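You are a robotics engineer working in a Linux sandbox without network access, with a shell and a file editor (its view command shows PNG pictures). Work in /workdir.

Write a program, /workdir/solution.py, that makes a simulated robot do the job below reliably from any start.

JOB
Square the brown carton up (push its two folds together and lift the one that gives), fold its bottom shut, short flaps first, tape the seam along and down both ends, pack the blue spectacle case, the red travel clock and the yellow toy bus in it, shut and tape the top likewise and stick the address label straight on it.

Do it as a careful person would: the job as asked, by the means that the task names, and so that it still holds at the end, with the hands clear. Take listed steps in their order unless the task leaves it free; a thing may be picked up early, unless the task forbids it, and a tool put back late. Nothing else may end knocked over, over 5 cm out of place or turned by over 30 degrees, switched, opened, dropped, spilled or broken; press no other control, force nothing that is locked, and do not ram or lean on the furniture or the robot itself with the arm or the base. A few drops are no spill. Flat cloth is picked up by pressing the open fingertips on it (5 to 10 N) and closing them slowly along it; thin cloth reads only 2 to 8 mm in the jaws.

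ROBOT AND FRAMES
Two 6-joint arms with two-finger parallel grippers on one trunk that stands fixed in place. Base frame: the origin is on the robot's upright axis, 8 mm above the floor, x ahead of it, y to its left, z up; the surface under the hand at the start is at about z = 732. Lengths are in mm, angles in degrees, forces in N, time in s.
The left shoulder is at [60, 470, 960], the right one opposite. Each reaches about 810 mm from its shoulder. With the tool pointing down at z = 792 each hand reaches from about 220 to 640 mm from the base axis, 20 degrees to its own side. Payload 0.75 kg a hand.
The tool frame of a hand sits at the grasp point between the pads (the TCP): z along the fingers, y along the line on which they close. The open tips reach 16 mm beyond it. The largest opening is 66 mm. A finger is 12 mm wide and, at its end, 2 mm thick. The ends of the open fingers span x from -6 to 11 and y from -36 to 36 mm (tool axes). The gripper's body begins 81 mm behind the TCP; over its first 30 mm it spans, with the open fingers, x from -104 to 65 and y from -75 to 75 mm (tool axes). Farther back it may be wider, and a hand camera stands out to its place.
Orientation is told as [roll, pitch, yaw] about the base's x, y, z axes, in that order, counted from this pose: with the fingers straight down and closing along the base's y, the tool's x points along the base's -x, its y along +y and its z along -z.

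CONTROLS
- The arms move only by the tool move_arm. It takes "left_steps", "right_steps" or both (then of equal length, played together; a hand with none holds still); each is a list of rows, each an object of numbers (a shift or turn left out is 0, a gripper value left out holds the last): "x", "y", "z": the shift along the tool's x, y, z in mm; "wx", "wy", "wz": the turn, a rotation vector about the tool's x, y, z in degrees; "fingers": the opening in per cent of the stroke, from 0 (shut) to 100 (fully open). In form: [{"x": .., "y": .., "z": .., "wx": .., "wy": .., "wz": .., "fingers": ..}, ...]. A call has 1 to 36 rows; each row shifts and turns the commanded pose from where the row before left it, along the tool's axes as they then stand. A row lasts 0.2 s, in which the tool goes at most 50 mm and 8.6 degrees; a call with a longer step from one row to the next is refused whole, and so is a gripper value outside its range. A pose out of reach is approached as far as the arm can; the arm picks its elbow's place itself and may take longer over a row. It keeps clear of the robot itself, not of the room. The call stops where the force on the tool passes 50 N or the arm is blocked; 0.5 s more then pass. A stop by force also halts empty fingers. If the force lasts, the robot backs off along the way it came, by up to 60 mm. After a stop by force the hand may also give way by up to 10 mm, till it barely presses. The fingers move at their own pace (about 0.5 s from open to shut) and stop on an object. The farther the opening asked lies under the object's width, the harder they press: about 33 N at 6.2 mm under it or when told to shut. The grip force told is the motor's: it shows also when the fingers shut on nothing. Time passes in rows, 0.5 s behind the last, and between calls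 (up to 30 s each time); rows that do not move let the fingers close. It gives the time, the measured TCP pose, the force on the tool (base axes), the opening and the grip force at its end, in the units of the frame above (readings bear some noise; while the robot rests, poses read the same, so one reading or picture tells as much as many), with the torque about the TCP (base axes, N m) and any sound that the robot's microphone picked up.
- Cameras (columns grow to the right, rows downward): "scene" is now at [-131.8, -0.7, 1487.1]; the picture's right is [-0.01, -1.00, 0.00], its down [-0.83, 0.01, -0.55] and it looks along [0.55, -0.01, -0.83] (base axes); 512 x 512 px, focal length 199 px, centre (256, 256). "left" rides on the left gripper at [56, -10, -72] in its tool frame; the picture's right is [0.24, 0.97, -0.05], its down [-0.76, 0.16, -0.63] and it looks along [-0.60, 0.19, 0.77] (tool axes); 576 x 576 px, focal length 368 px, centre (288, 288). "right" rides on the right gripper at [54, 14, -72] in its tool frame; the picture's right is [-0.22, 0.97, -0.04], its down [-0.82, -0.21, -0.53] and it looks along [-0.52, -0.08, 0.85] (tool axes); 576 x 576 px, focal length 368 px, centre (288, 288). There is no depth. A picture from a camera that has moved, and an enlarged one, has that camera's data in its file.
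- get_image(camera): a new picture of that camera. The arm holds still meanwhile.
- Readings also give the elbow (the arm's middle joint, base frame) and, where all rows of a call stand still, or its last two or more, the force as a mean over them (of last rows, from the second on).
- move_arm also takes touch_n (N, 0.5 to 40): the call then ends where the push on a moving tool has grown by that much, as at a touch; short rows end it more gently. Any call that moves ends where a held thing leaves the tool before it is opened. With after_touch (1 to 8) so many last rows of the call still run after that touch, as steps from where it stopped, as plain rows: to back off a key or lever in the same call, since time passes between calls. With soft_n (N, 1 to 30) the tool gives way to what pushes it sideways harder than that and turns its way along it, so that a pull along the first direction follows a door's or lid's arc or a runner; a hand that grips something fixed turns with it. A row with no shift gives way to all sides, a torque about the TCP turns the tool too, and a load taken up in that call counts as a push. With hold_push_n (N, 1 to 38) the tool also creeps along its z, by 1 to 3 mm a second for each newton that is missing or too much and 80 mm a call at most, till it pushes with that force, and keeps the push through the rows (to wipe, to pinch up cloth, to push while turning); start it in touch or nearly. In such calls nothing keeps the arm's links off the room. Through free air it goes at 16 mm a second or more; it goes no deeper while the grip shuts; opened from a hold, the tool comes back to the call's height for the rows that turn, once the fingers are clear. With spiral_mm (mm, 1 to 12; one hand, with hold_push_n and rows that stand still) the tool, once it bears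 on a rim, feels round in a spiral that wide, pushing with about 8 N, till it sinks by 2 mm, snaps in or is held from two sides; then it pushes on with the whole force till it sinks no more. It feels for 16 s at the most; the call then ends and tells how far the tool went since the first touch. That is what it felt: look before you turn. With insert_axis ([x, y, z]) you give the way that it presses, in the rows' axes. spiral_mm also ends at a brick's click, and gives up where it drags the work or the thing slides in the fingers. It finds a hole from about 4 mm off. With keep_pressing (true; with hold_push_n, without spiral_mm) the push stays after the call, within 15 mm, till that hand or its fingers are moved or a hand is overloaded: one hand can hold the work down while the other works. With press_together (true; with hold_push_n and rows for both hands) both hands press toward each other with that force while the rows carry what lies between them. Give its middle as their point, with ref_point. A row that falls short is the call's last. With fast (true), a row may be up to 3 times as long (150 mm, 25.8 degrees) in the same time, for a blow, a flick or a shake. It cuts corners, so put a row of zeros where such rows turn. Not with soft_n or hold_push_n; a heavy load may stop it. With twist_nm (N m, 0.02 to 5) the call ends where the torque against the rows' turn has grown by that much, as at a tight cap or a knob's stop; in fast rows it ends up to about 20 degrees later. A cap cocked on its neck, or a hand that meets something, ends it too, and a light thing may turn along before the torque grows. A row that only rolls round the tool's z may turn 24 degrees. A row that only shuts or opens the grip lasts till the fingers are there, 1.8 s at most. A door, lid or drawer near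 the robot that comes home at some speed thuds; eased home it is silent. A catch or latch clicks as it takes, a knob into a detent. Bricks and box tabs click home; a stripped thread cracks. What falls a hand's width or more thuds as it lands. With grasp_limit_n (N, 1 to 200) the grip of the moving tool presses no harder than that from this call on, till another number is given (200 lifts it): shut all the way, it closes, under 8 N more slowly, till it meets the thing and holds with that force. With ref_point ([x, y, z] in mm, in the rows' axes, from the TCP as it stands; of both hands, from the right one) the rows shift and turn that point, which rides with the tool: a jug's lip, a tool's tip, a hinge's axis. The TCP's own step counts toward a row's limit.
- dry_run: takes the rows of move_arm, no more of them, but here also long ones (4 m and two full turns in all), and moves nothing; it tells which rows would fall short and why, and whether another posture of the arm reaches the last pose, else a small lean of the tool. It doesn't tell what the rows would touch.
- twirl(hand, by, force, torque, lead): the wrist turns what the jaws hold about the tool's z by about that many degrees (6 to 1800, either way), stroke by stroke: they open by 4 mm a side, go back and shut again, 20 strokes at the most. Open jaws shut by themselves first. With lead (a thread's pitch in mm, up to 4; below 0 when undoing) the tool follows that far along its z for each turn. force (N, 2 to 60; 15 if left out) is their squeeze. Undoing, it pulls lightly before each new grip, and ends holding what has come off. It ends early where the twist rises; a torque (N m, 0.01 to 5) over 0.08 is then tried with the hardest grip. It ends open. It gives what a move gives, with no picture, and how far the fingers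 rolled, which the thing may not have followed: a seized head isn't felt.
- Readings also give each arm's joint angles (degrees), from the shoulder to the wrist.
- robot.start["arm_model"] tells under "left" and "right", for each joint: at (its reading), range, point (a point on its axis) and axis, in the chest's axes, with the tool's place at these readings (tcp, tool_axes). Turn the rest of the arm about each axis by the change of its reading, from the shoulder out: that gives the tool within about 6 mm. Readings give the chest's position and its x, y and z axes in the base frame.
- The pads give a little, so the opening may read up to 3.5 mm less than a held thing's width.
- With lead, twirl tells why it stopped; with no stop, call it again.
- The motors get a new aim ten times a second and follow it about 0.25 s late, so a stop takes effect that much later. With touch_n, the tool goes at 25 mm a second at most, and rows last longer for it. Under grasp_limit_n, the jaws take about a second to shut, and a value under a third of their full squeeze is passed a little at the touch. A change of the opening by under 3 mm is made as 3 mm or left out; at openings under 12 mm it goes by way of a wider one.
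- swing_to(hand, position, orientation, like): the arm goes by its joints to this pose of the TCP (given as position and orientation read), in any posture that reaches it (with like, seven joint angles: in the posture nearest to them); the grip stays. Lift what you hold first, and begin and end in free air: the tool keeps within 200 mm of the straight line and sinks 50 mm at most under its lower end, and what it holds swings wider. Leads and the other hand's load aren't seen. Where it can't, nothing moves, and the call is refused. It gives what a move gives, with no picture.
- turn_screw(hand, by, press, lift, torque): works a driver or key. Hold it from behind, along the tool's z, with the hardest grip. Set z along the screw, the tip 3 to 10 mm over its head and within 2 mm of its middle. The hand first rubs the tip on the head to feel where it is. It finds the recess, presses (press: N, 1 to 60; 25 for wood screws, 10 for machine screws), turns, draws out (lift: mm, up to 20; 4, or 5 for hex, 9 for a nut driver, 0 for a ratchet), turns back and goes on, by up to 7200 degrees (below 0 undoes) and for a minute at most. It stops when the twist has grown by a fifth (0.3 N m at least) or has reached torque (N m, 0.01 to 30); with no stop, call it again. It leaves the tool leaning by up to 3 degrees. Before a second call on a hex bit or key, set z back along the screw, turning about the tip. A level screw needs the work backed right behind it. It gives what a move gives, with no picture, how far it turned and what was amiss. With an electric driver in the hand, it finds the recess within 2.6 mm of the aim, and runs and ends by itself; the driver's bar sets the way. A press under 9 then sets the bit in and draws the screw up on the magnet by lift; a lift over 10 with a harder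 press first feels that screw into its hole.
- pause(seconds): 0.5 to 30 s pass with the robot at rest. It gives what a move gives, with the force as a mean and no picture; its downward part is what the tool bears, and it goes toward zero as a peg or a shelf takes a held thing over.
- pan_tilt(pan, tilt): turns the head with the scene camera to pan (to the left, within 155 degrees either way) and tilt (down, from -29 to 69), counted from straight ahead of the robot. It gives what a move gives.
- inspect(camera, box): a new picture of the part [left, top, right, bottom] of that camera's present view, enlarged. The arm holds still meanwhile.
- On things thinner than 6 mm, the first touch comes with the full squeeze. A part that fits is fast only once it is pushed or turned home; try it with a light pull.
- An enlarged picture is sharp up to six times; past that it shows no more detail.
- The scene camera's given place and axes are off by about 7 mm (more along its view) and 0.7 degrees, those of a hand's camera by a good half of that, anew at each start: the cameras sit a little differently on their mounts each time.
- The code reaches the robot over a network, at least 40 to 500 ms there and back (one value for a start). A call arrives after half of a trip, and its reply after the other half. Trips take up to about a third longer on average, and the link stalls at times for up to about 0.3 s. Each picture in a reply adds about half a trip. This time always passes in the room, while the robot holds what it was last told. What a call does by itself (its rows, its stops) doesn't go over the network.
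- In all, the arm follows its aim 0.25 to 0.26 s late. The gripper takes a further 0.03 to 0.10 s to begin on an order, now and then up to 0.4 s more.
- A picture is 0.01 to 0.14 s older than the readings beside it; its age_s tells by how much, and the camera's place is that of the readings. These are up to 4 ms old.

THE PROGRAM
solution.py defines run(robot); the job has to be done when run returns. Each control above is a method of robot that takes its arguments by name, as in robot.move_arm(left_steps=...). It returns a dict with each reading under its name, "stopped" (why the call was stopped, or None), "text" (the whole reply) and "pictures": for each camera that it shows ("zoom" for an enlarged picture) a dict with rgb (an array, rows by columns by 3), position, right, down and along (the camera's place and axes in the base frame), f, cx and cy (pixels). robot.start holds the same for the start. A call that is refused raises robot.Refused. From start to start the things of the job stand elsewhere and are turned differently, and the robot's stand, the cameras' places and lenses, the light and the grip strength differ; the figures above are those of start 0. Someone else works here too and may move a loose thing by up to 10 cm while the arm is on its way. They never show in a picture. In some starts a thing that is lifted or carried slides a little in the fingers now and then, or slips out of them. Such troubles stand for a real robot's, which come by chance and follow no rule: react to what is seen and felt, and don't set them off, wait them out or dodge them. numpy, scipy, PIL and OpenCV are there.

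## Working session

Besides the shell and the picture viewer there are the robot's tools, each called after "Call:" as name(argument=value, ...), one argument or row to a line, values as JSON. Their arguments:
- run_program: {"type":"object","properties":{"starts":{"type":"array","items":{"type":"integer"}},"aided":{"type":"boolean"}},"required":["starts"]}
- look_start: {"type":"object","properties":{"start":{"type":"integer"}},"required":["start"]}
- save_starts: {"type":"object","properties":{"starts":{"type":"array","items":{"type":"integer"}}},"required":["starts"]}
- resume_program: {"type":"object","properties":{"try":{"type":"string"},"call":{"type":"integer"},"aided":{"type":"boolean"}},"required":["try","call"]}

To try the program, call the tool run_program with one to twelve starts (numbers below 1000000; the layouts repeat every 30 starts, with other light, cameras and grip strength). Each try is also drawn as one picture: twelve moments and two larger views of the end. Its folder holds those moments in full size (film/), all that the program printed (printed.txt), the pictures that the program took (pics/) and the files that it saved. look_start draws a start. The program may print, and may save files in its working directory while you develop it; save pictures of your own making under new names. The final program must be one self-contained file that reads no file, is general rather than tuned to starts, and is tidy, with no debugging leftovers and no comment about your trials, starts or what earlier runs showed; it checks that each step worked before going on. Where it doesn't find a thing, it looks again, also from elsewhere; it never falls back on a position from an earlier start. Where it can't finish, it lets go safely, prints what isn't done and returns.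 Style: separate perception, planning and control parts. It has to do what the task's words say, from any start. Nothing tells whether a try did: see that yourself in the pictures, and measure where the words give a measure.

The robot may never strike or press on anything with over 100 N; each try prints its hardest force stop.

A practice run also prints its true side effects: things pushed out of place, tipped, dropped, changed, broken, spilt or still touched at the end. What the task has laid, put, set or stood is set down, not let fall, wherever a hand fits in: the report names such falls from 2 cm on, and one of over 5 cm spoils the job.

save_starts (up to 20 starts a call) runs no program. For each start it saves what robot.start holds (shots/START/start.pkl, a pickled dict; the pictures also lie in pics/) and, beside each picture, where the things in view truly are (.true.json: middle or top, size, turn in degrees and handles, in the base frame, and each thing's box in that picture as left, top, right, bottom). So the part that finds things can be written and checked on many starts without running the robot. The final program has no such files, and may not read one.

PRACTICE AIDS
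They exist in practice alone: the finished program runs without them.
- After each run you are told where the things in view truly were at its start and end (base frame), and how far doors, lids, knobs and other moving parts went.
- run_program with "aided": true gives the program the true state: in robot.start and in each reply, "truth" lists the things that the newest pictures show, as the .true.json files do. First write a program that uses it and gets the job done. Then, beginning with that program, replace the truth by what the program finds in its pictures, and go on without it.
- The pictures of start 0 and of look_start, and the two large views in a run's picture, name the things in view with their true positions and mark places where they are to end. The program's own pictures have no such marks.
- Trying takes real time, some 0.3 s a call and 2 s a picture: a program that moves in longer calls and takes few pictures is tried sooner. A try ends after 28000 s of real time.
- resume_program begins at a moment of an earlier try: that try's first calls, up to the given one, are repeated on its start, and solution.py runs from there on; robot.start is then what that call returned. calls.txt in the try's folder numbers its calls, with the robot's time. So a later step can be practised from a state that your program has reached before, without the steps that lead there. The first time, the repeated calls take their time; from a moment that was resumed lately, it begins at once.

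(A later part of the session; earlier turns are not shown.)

```bash
cd /workdir/dev; sed -i "s|glob.glob(f'/workdir/runs/{run}/p\*genexpr.png')|glob.glob(f'/workdir/runs/{run}/p*genexpr.png')+glob.glob(f'/workdir/runs/{run}/p*survey.png')|" surv.py; OMP_NUM_THREADS=1 python3 surv.py 071_start15:1 071_start15:40 071_start15:84 071_start0:40 071_start3:30 071_start6:40 071_start12:40 071_start22:40 -q 2>&1 | tail -8; cat > x3.py <<'E'
def x(j):
    carton=j.scene.carton; site=Carton.standing(upright(395,-90,j.scene.table,-44),90.)
    first,*between,last=plan_carrying(carton,site,j.scene.boxes()).option
    j.rig.robot.pause(seconds=0.5)
    j.squeeze([first], off=18); j.squeeze([first], step=6); j.squeeze([first, first.raised(15)], SQUEEZE, step=5)
    for k in range(0,len(between),3):
        j.squeeze(between[k:k+3],SQUEEZE); log('roll',between[k:k+3][-1].roll); j.rig.view(between[k].frame.p,250)
E
cd ..; python3 build.py x 071_start3 192 dev/x3.py
```

```text
071_start15:1 carton leaflet 1.11 table 0.18 label 1.19 case 1.33 clock 1.21 bus 1.14 gun 1.07 leaf@[104, -39, -2] err [13, 17, 23, 21, 27] q0.08 cerr 184
071_start15:40 carton leaflet 1.34 table 0.23 label 1.32 case 1.33 clock 1.22 bus 1.09 gun 1.06 leaf@[105, -24, 1] err [5, 5, 3, 4, 1] q0.07 cerr 164
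071_start15:84 carton leaflet 1.34 table 0.23 label 1.32 case 1.33 clock 1.22 bus 1.09 gun 1.07 leaf@[106, -24, 1] err [4, 5, 3, 4, 1] q0.07 cerr 163
071_start0:40 None leaflet 1.35 table 0.24 label 1.32 case 1.34 clock 1.19 bus 1.20 gun 1.23 leaf@[127, -60, -2] err [2, 1, 1, 2, 6] q0.35 cerr 3
071_start3:30 None leaflet 1.33 table 0.28 label 1.33 case 0.90 clock 1.16 bus 1.05 gun 1.20 leaf@[79, -38, -2] err [10, 6, 6, 6, 11] q0.34 cerr 7
071_start6:40 None leaflet 1.40 table 0.47 label 1.35 case 1.34 clock 1.17 bus 1.22 gun 1.19 leaf@[98, 42, -10] err [8, 5, 7, 7] q0.46 cerr 5
071_start12:40 None leaflet 1.38 table 0.34 label 1.33 case 1.30 clock 1.32 bus 1.20 gun 1.25 leaf@[98, -67, -7] err [6, 7, 5, 6, 1] q0.38 cerr 5
071_start22:40 None leaflet 1.30 table 0.16 label 1.23 clock 1.08 bus 1.08 gun 1.24 leaf@[127, -63, -1] err [1, 7, 4, 6] q0.41
/workdir/runs/071_start3 []
```

Call:
resume_program(
  try="071_start3",
  call=192,
  aided=true,
)

```text
start 3: the program ran to its end; ended at 506 s after 22 calls; force stops 0; side effects: wj carton right is still touched; wj carton left is still touched; picture: runs/072_start3/film.png
truly, at the start (base frame, mm): blue spectacle case middle [415.0, 109.0, 754.0], turned -143.0 degrees; brown carton inside top [321.0, -287.0, 811.0], turned -88.0 degrees; red travel clock middle [542.0, 88.0, 750.0], turned -95.0 degrees; yellow toy bus middle [378.0, -53.0, 759.0], turned 178.0 degrees; address label middle [586.0, -107.0, 812.0], turned -79.0 degrees; brown carton back top flap middle [457.0, -422.0, 748.0], turned to 0.0 degrees (shut 90.0, open 0.0); brown carton back wall middle [370.0, -425.0, 748.0], turned to 178.0 degrees (shut 90.0, open 0.0); brown carton front top flap middle [452.0, -283.0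, 739.0], turned to 0.0 degrees (shut 90.0, open 0.0); brown carton left top flap middle [447.0, -248.0, 745.0], turned to 0.0 degrees (shut 90.0, open 0.0); brown carton left wall middle [364.0, -251.0, 745.0], turned to 2.0 degrees (shut 90.0, open 0.0); brown carton back bottom flap middle [284.0, -429.0, 748.0], turned to 0.0 degrees (shut 90.0, open 0.0); brown carton front bottom flap middle [279.0, -289.0, 739.0], turned to 0.0 degrees (shut 90.0, open 0.0); brown carton left bottom flap middle [282.0, -253.0, 745.0], turned to 0.0 degrees (shut 90.0, open 0.0); parcel leaflet middle [726.0, -440.0, 870.0], turned -102.0 degrees; red tape gun middle [347.0, -689.0, 766.0], turned 48.0 degrees; label feeder middle [612.0, -102.0, 775.0], turned -79.0 degrees
truly, at the end (base frame, mm): brown carton middle [394.0, -97.0, 893.0], turned -43.0 degrees; blue spectacle case middle [415.0, 109.0, 754.0], turned -143.0 degrees; red travel clock middle [542.0, 88.0, 750.0], turned -95.0 degrees; yellow toy bus middle [410.0, 247.0, 759.0], turned 178.0 degrees; address label middle [586.0, -107.0, 812.0], turned -79.0 degrees; brown carton left wall middle [320.0, -21.0, 824.0], turned to 88.1 degrees (shut 90.0, open 0.0); brown carton right wall middle [476.0, -167.0, 820.0], turned to 88.1 degrees (shut 90.0, open 0.0); brown carton right top flap middle [420.0, -227.0, 814.0], turned to 0.0 degrees (shut 90.0, open 0.0); brown carton left top flap middle [264.0, -81.0, 817.0], turned to 0.0 degrees (shut 90.0, open 0.0); brown carton front bottom flap middle [429.0, -58.0, 862.0], turned to 90.2 degrees (shut 90.0, open 0.0); brown carton back wall middle [402.0, -91.0, 750.0], turned to 91.9 degrees (shut 90.0, open 0.0); brown carton front top flap middle [335.0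, -160.0, 886.0], turned to 1.2 degrees (shut 90.0, open 0.0); brown carton back top flap middle [344.0, -154.0, 744.0], turned to 0.1 degrees (shut 90.0, open 0.0); label feeder middle [612.0, -102.0, 775.0], turned -79.0 degrees; parcel leaflet middle [726.0, -440.0, 870.0], turned -102.0 degrees
truly, parts that move: brown carton back top flap turns from 90 (shut) to 0 (open) degrees: 0 at the start, -0.6 to 1.8 on the way, 0.1 at the end; brown carton back wall turns from 90 (shut) to 0 (open) degrees: 178 at the start, 45 to 178 on the way, 91.9 at the end; brown carton front top flap turns from 90 (shut) to 0 (open) degrees: 0 at the start, -0.3 to 1.8 on the way, 1.2 at the end; brown carton left top flap turns from 90 (shut) to 0 (open) degrees: 0 at the start, 0 to 0 on the way, 0 at the end; brown carton left wall turns from 90 (shut) to 0 (open) degrees: 2 at the start, 2 to 135 on the way, 88.1 at the end; brown carton back bottom flap turns from 90 (shut) to 0 (open) degrees: 0 at the start, -16.9 to 90.4 on the way, 90.3 at the end; brown carton front bottom flap turns from 90 (shut) to 0 (open) degrees: 0 at the start, -1.1 to 90.3 on the way, 90.2 at the end; brown carton left bottom flap turns from 90 (shut) to 0 (open) degrees: 0 at the start, 0 to 158.2 on the way, 89.9 at the end
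```

```bash
cd /workdir; cut -c1-120 runs/072_start3/log.txt | sed 's/ [a-z]*[fw]=[-0-9]*//g' | head -40; python3 dev/mont.py 4 340 $(ls runs/072_start3/p*_x.png | head -8)
```

```text
#194 squeeze L [309,-16,844] sf[1,2,0] F[0,-1,1] w66 R [483,-208,842] sf[1,1,2] F[-2,0,1] w0
#195 squeeze L [320,-27,842] sf[2,0,1] F[-2,2,0] w66 R [474,-194,845] sf[-3,0,-1] F[3,0,-2] w0
#196 squeeze L [322,-30,863] sf[0,3,-4] F[-7,8,-1] w66 R [475,-195,860] sf[-3,1,-1] F[9,-7,-2] w0
#197 squeeze L [321,-30,982] sf[0,3,-6] F[-8,8,-1] w66 R [472,-196,973] sf[-1,2,2] F[7,-8,-3] w0
roll 180.0
#198 t=485 view x<<lambda> [338.0, -172.0, 989.0] -45.0 90
#199 squeeze L [268,-66,978] sf[-1,2,-2] F[-8,6,0] w66 R [475,-157,974] sf[-3,2,1] F[4,-5,0] w0
roll 180.0
#200 t=488 view x<<lambda> [340.0, -188.0, 987.0] -21.0 90
#201 squeeze L [266,-66,980] sf[3,1,-5] F[-7,1,0] w66 R [473,-155,974] sf[-1,0,1] F[5,-4,-2] w0
roll 145.7142857142857
#202 t=490 view x<<lambda> [338.0, -184.0, 990.0] -22.0 90
#203 squeeze L [269,-65,975] sf[1,0,1] F[-8,7,0] w66 R [473,-155,974] sf[-1,0,1] F[6,-6,1] w0
roll 111.42857142857142
#204 t=493 view x<<lambda> [341.0, -174.0, 1013.0] -24.0 109
#205 squeeze L [269,-65,975] sf[1,0,0] F[-7,6,-1] w66 R [473,-155,974] sf[-1,0,1] F[5,-3,0] w0
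roll 77.14285714285715
#206 t=496 view x<<lambda> [354.0, -146.0, 1042.0] -25.0 143
#207 squeeze L [265,-67,981] sf[4,3,-6] F[-7,3,-2] w66 R [472,-154,974] sf[1,-2,1] F[5,-4,0] w0
roll 42.85714285714286
#208 t=498 view x<<lambda> [365.0, -117.0, 1049.0] -23.0 172
#209 squeeze L [287,-41,979] sf[3,3,-4] F[-6,1,0] w66 R [477,-162,978] sf[-1,0,-3] F[10,-3,-1] w0
roll 10.0
#210 t=501 view x<<lambda> [378.0, -107.0, 1050.0] -33.0 172
#211 squeeze L [315,-12,875] sf[0,0,-2] F[-5,3,1] w66 R [476,-169,874] sf[0,1,-2] F[5,-5,0] w0
roll 0.0
#212 t=504 view x<<lambda> [390.0, -98.0, 945.0] -43.0 173
#213 squeeze L [315,-13,824] sf[0,0,-3] F[-5,5,1] w66 R [476,-171,820] sf[0,3,1] F[3,-6,0] w0
roll 0.0
#214 t=506 view x<<lambda> [393.0, -97.0, 892.0] -43.0 176
== x done #214 t=506
```

View /workdir/tmp/m.png

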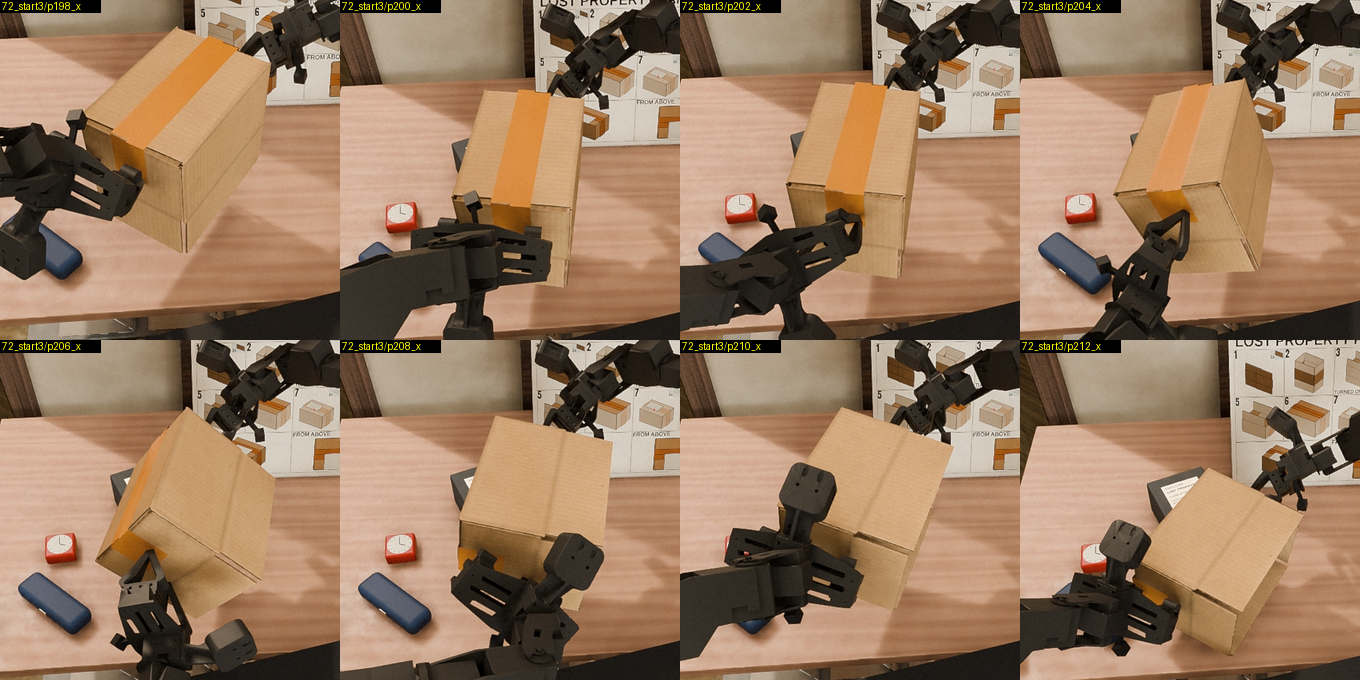

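```bash
cd /workdir/dev; cat > t2.py <<'E'
import lib
from lib import *
p=load_pic('/workdir/runs/071_start15/p086_genexpr.png'); T=p.d['truth']; z=p.d['table']; t=T['brown carton']
e=Edges(p,vec(322,-584,z))
g=Carton.flat(upright(380,-120,z,-111)); g=g._replace(base=g.base.shifted(vec(*(t['centre']-g.panels()[0].corners().mean(0))[:2],0)))
ims=[]
def judge(v,l): return e.total(g.changed(v).lines(p),l)
v,s=climb(judge,vec(0,0,0,0,0,0,0,0),(4,4,2,0,0,0,0,0))
for c in (g.changed(v),match_carton(e,Carton.flat(upright(292,-334,z,-90)),150,60,0,0)):
    print(c.base.p,c.base.yaw,[round(e.total(c.lines(p),l)) for l in range(3)],[round(e.total(c.lines(p,28).counted_once(p),l)) for l in range(3)],e.quality(c.lines(p)))
    L=c.lines(p); val,_=e.read(L,0); im=p.rgb.copy(); im[p.hidden]=im[p.hidden]*0.6+(0,0,60); im=cv2.resize(im,None,fx=2,fy=2)
    draw(im,p,L.where(val>0.1),(0,255,0),2); draw(im,p,L.where(val<-0.05),(255,0,0),2); draw(im,p,L.where((val>=-0.05)&(val<=0.1)),(255,255,255),2); ims.append(im[300:750,100:750])
montage(ims,2)
E
python3 t2.py; cat > e1.py <<'E'
from sub import *
sub('j_','''    frame = carton.tube.shifted((12 if carton.under else -12) * UP)''','''    frame = carton.tube @ upright(0, 0, 12 if carton.under else -12, carton.corner - 90)''')
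sub('j_','SQUEEZE = 9.0','SQUEEZE, FIRM_SQUEEZE = 9.0, 18.0     # only the firm one brings both left fingertips to bear')
E
python3 e1.py; sed -i 's/j.squeeze(between\[k:k+3\],SQUEEZE)/j.squeeze(between[k:k+3],FIRM_SQUEEZE)/' x3.py; cd ..; python3 build.py x 071_start3 192 dev/x3.py
```

```text
[ 310.03 -318.37  745.37] -110.7 [622, 478, 662] [368, 288, 401] (0.24877086746386073, 1921.7770544525986)
[ 309.4  -318.4   745.37] -110.5 [623, 481, 661] [368, 285, 381] (0.2499152997394021, 1922.6362635458113)
/workdir/runs/071_start3 []
```

Call:
resume_program(
  try="071_start3",
  call=192,
  aided=true,
)

```text
start 3: the program ran to its end; ended at 506 s after 22 calls; force stops 0; side effects: wj carton right is still touched; wj carton left is still touched; picture: runs/073_start3/film.png
truly, at the start (base frame, mm): blue spectacle case middle [415.0, 109.0, 754.0], turned -143.0 degrees; brown carton inside top [321.0, -287.0, 811.0], turned -88.0 degrees; red travel clock middle [542.0, 88.0, 750.0], turned -95.0 degrees; yellow toy bus middle [378.0, -53.0, 759.0], turned 178.0 degrees; address label middle [586.0, -107.0, 812.0], turned -79.0 degrees; brown carton back top flap middle [457.0, -422.0, 748.0], turned to 0.0 degrees (shut 90.0, open 0.0); brown carton back wall middle [370.0, -425.0, 748.0], turned to 178.0 degrees (shut 90.0, open 0.0); brown carton front top flap middle [452.0, -283.0, 739.0], turned to 0.0 degrees (shut 90.0, open 0.0); brown carton left top flap middle [447.0, -248.0, 745.0], turned to 0.0 degrees (shut 90.0, open 0.0); brown carton left wall middle [364.0, -251.0, 745.0], turned to 2.0 degrees (shut 90.0, open 0.0); brown carton back bottom flap middle [284.0, -429.0, 748.0], turned to 0.0 degrees (shut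 90.0, open 0.0); brown carton front bottom flap middle [279.0, -289.0, 739.0], turned to 0.0 degrees (shut 90.0, open 0.0); brown carton left bottom flap middle [282.0, -253.0, 745.0], turned to 0.0 degrees (shut 90.0, open 0.0); parcel leaflet middle [726.0, -440.0, 870.0], turned -102.0 degrees; red tape gun middle [347.0, -689.0, 766.0], turned 48.0 degrees; label feeder middle [612.0, -102.0, 775.0], turned -79.0 degrees
truly, at the end (base frame, mm): brown carton middle [397.0, -97.0, 894.0], turned -43.0 degrees; blue spectacle case middle [415.0, 109.0, 754.0], turned -143.0 degrees; red travel clock middle [542.0, 88.0, 750.0], turned -95.0 degrees; yellow toy bus middle [410.0, 247.0, 759.0], turned 178.0 degrees; address label middle [586.0, -107.0, 812.0], turned -79.0 degrees; brown carton left wall middle [322.0, -20.0, 828.0], turned to 88.1 degrees (shut 90.0, open 0.0); brown carton right wall middle [477.0, -166.0, 818.0], turned to 88.1 degrees (shut 90.0, open 0.0); brown carton left bottom flap middle [380.0, -10.0, 830.0], turned to 89.9 degrees (shut 90.0, open 0.0); brown carton right top flap middle [420.0, -226.0, 813.0], turned to 0.0 degrees (shut 90.0, open 0.0); brown carton right bottom flap middle [483.0, -108.0, 821.0], turned to 89.9 degrees (shut 90.0, open 0.0); brown carton left top flap middle [265.0, -80.0, 823.0], turned to 0.0 degrees (shut 90.0, open 0.0); brown carton front bottom flap middle [432.0, -58.0, 862.0], turned to 90.2 degrees (shut 90.0, open 0.0); brown carton back bottom flap middle [436.0, -55.0, 790.0], turned to 90.3 degrees (shut 90.0, open 0.0); brown carton back wall middle [401.0, -89.0, 751.0], turned to 91.9 degrees (shut 90.0, open 0.0); brown carton front top flap middle [338.0, -159.0, 888.0], turned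 to 1.2 degrees (shut 90.0, open 0.0); brown carton back top flap middle [342.0, -152.0, 746.0], turned to 0.2 degrees (shut 90.0, open 0.0)
truly, parts that move: brown carton back top flap turns from 90 (shut) to 0 (open) degrees: 0 at the start, 0 to 0.2 on the way, 0.2 at the end; brown carton back wall turns from 90 (shut) to 0 (open) degrees: 178 at the start, 91.9 to 178 on the way, 91.9 at the end; brown carton front top flap turns from 90 (shut) to 0 (open) degrees: 0 at the start, 0 to 1.2 on the way, 1.2 at the end; brown carton left top flap turns from 90 (shut) to 0 (open) degrees: 0 at the start, 0 to 0 on the way, 0 at the end; brown carton left wall turns from 90 (shut) to 0 (open) degrees: 2 at the start, 2 to 88.1 on the way, 88.1 at the end; brown carton back bottom flap turns from 90 (shut) to 0 (open) degrees: 0 at the start, 0 to 90.3 on the way, 90.3 at the end; brown carton front bottom flap turns from 90 (shut) to 0 (open) degrees: 0 at the start, 0 to 90.3 on the way, 90.2 at the end; brown carton left bottom flap turns from 90 (shut) to 0 (open) degrees: 0 at the start, 0 to 90 on the way, 89.9 at the end
```

```bash
cd /workdir; cut -c1-120 runs/073_start3/log.txt | sed 's/ [a-z]*[fw]=[-0-9]*//g' | head -40
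```

```text
#194 squeeze L [314,-12,844] sf[0,2,-1] F[0,-1,1] w66 R [480,-210,843] sf[-1,0,1] F[1,0,1] w0
#195 squeeze L [324,-23,843] sf[1,-1,1] F[0,3,1] w66 R [471,-197,844] sf[-3,0,0] F[3,-1,-1] w0
#196 squeeze L [325,-26,863] sf[0,2,-4] F[-7,9,-1] w66 R [471,-198,860] sf[-3,1,-1] F[10,-8,-2] w0
#197 squeeze L [326,-31,995] sf[-1,7,-20] F[-12,14,0] w66 R [469,-202,970] sf[0,5,5] F[11,-14,-4] w0
roll 180.0
#198 t=486 view x<<lambda> [340.0, -169.0, 998.0] -48.0 91
#199 squeeze L [269,-67,984] sf[-1,2,-9] F[-15,9,1] w66 R [474,-159,972] sf[-2,4,3] F[12,-7,0] w0
roll 180.0
#200 t=488 view x<<lambda> [341.0, -186.0, 993.0] -21.0 91
#201 squeeze L [266,-65,984] sf[2,1,-9] F[-15,3,0] w66 R [472,-156,972] sf[1,0,3] F[11,-8,-2] w0
roll 145.7142857142857
#202 t=490 view x<<lambda> [338.0, -177.0, 994.0] -24.0 91
#203 squeeze L [269,-65,977] sf[0,0,-1] F[-17,12,0] w66 R [473,-157,972] sf[0,1,3] F[15,-10,0] w0
roll 111.42857142857142
#204 t=493 view x<<lambda> [343.0, -168.0, 1013.0] -25.0 111
#205 squeeze L [270,-65,974] sf[0,0,2] F[-15,9,-3] w66 R [473,-156,974] sf[-1,1,1] F[12,-6,1] w0
roll 77.14285714285715
#206 t=496 view x<<lambda> [355.0, -141.0, 1037.0] -26.0 145
#207 squeeze L [262,-70,987] sf[6,5,-12] F[-15,7,-1] w66 R [470,-152,974] sf[3,-3,2] F[11,-6,0] w0
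roll 42.85714285714286
#208 t=499 view x<<lambda> [365.0, -118.0, 1049.0] -21.0 172
#209 squeeze L [283,-42,985] sf[6,5,-9] F[-14,6,1] w66 R [474,-161,978] sf[1,-2,-2] F[17,-9,-3] w0
roll 10.0
#210 t=501 view x<<lambda> [381.0, -106.0, 1052.0] -33.0 172
#211 squeeze L [313,-13,875] sf[2,1,-2] F[-11,9,1] w66 R [476,-168,877] sf[-1,0,-4] F[12,-11,0] w0
roll 0.0
#212 t=505 view x<<lambda> [394.0, -96.0, 946.0] -43.0 173
#213 squeeze L [314,-14,824] sf[1,1,-3] F[-14,12,1] w66 R [475,-171,823] sf[0,3,-1] F[12,-12,0] w0
roll 0.0
#214 t=506 view x<<lambda> [397.0, -97.0, 894.0] -43.0 176
== x done #214 t=506
```

```bash
cd /workdir && wc -l src/*.py && ls runs | tail -20
```

```text
   159 src/a_geom.py
   177 src/b_robot.py
   171 src/c_picture.py
   162 src/d_match.py
   138 src/e_things.py
   129 src/f_carton.py
   181 src/g_scene.py
   134 src/h_plan.py
   221 src/i_plan_steps.py
   280 src/j_plan_flaps.py
   111 src/k_plan_pack.py
   173 src/m_control.py
   272 src/n_hands.py
   128 src/p_job.py
   126 src/q_job.py
   244 src/r_job.py
    13 src/y_main.py
    90 src/z_dev.py
  2909 total
069_start20
069_start21
069_start22
069_start24
069_start26
069_start27
069_start6
069_start8
069_start9
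070_start18
070_start6
070_start8
071_start0
071_start12
071_start15
071_start22
071_start3
071_start6
072_start3
073_start3
```

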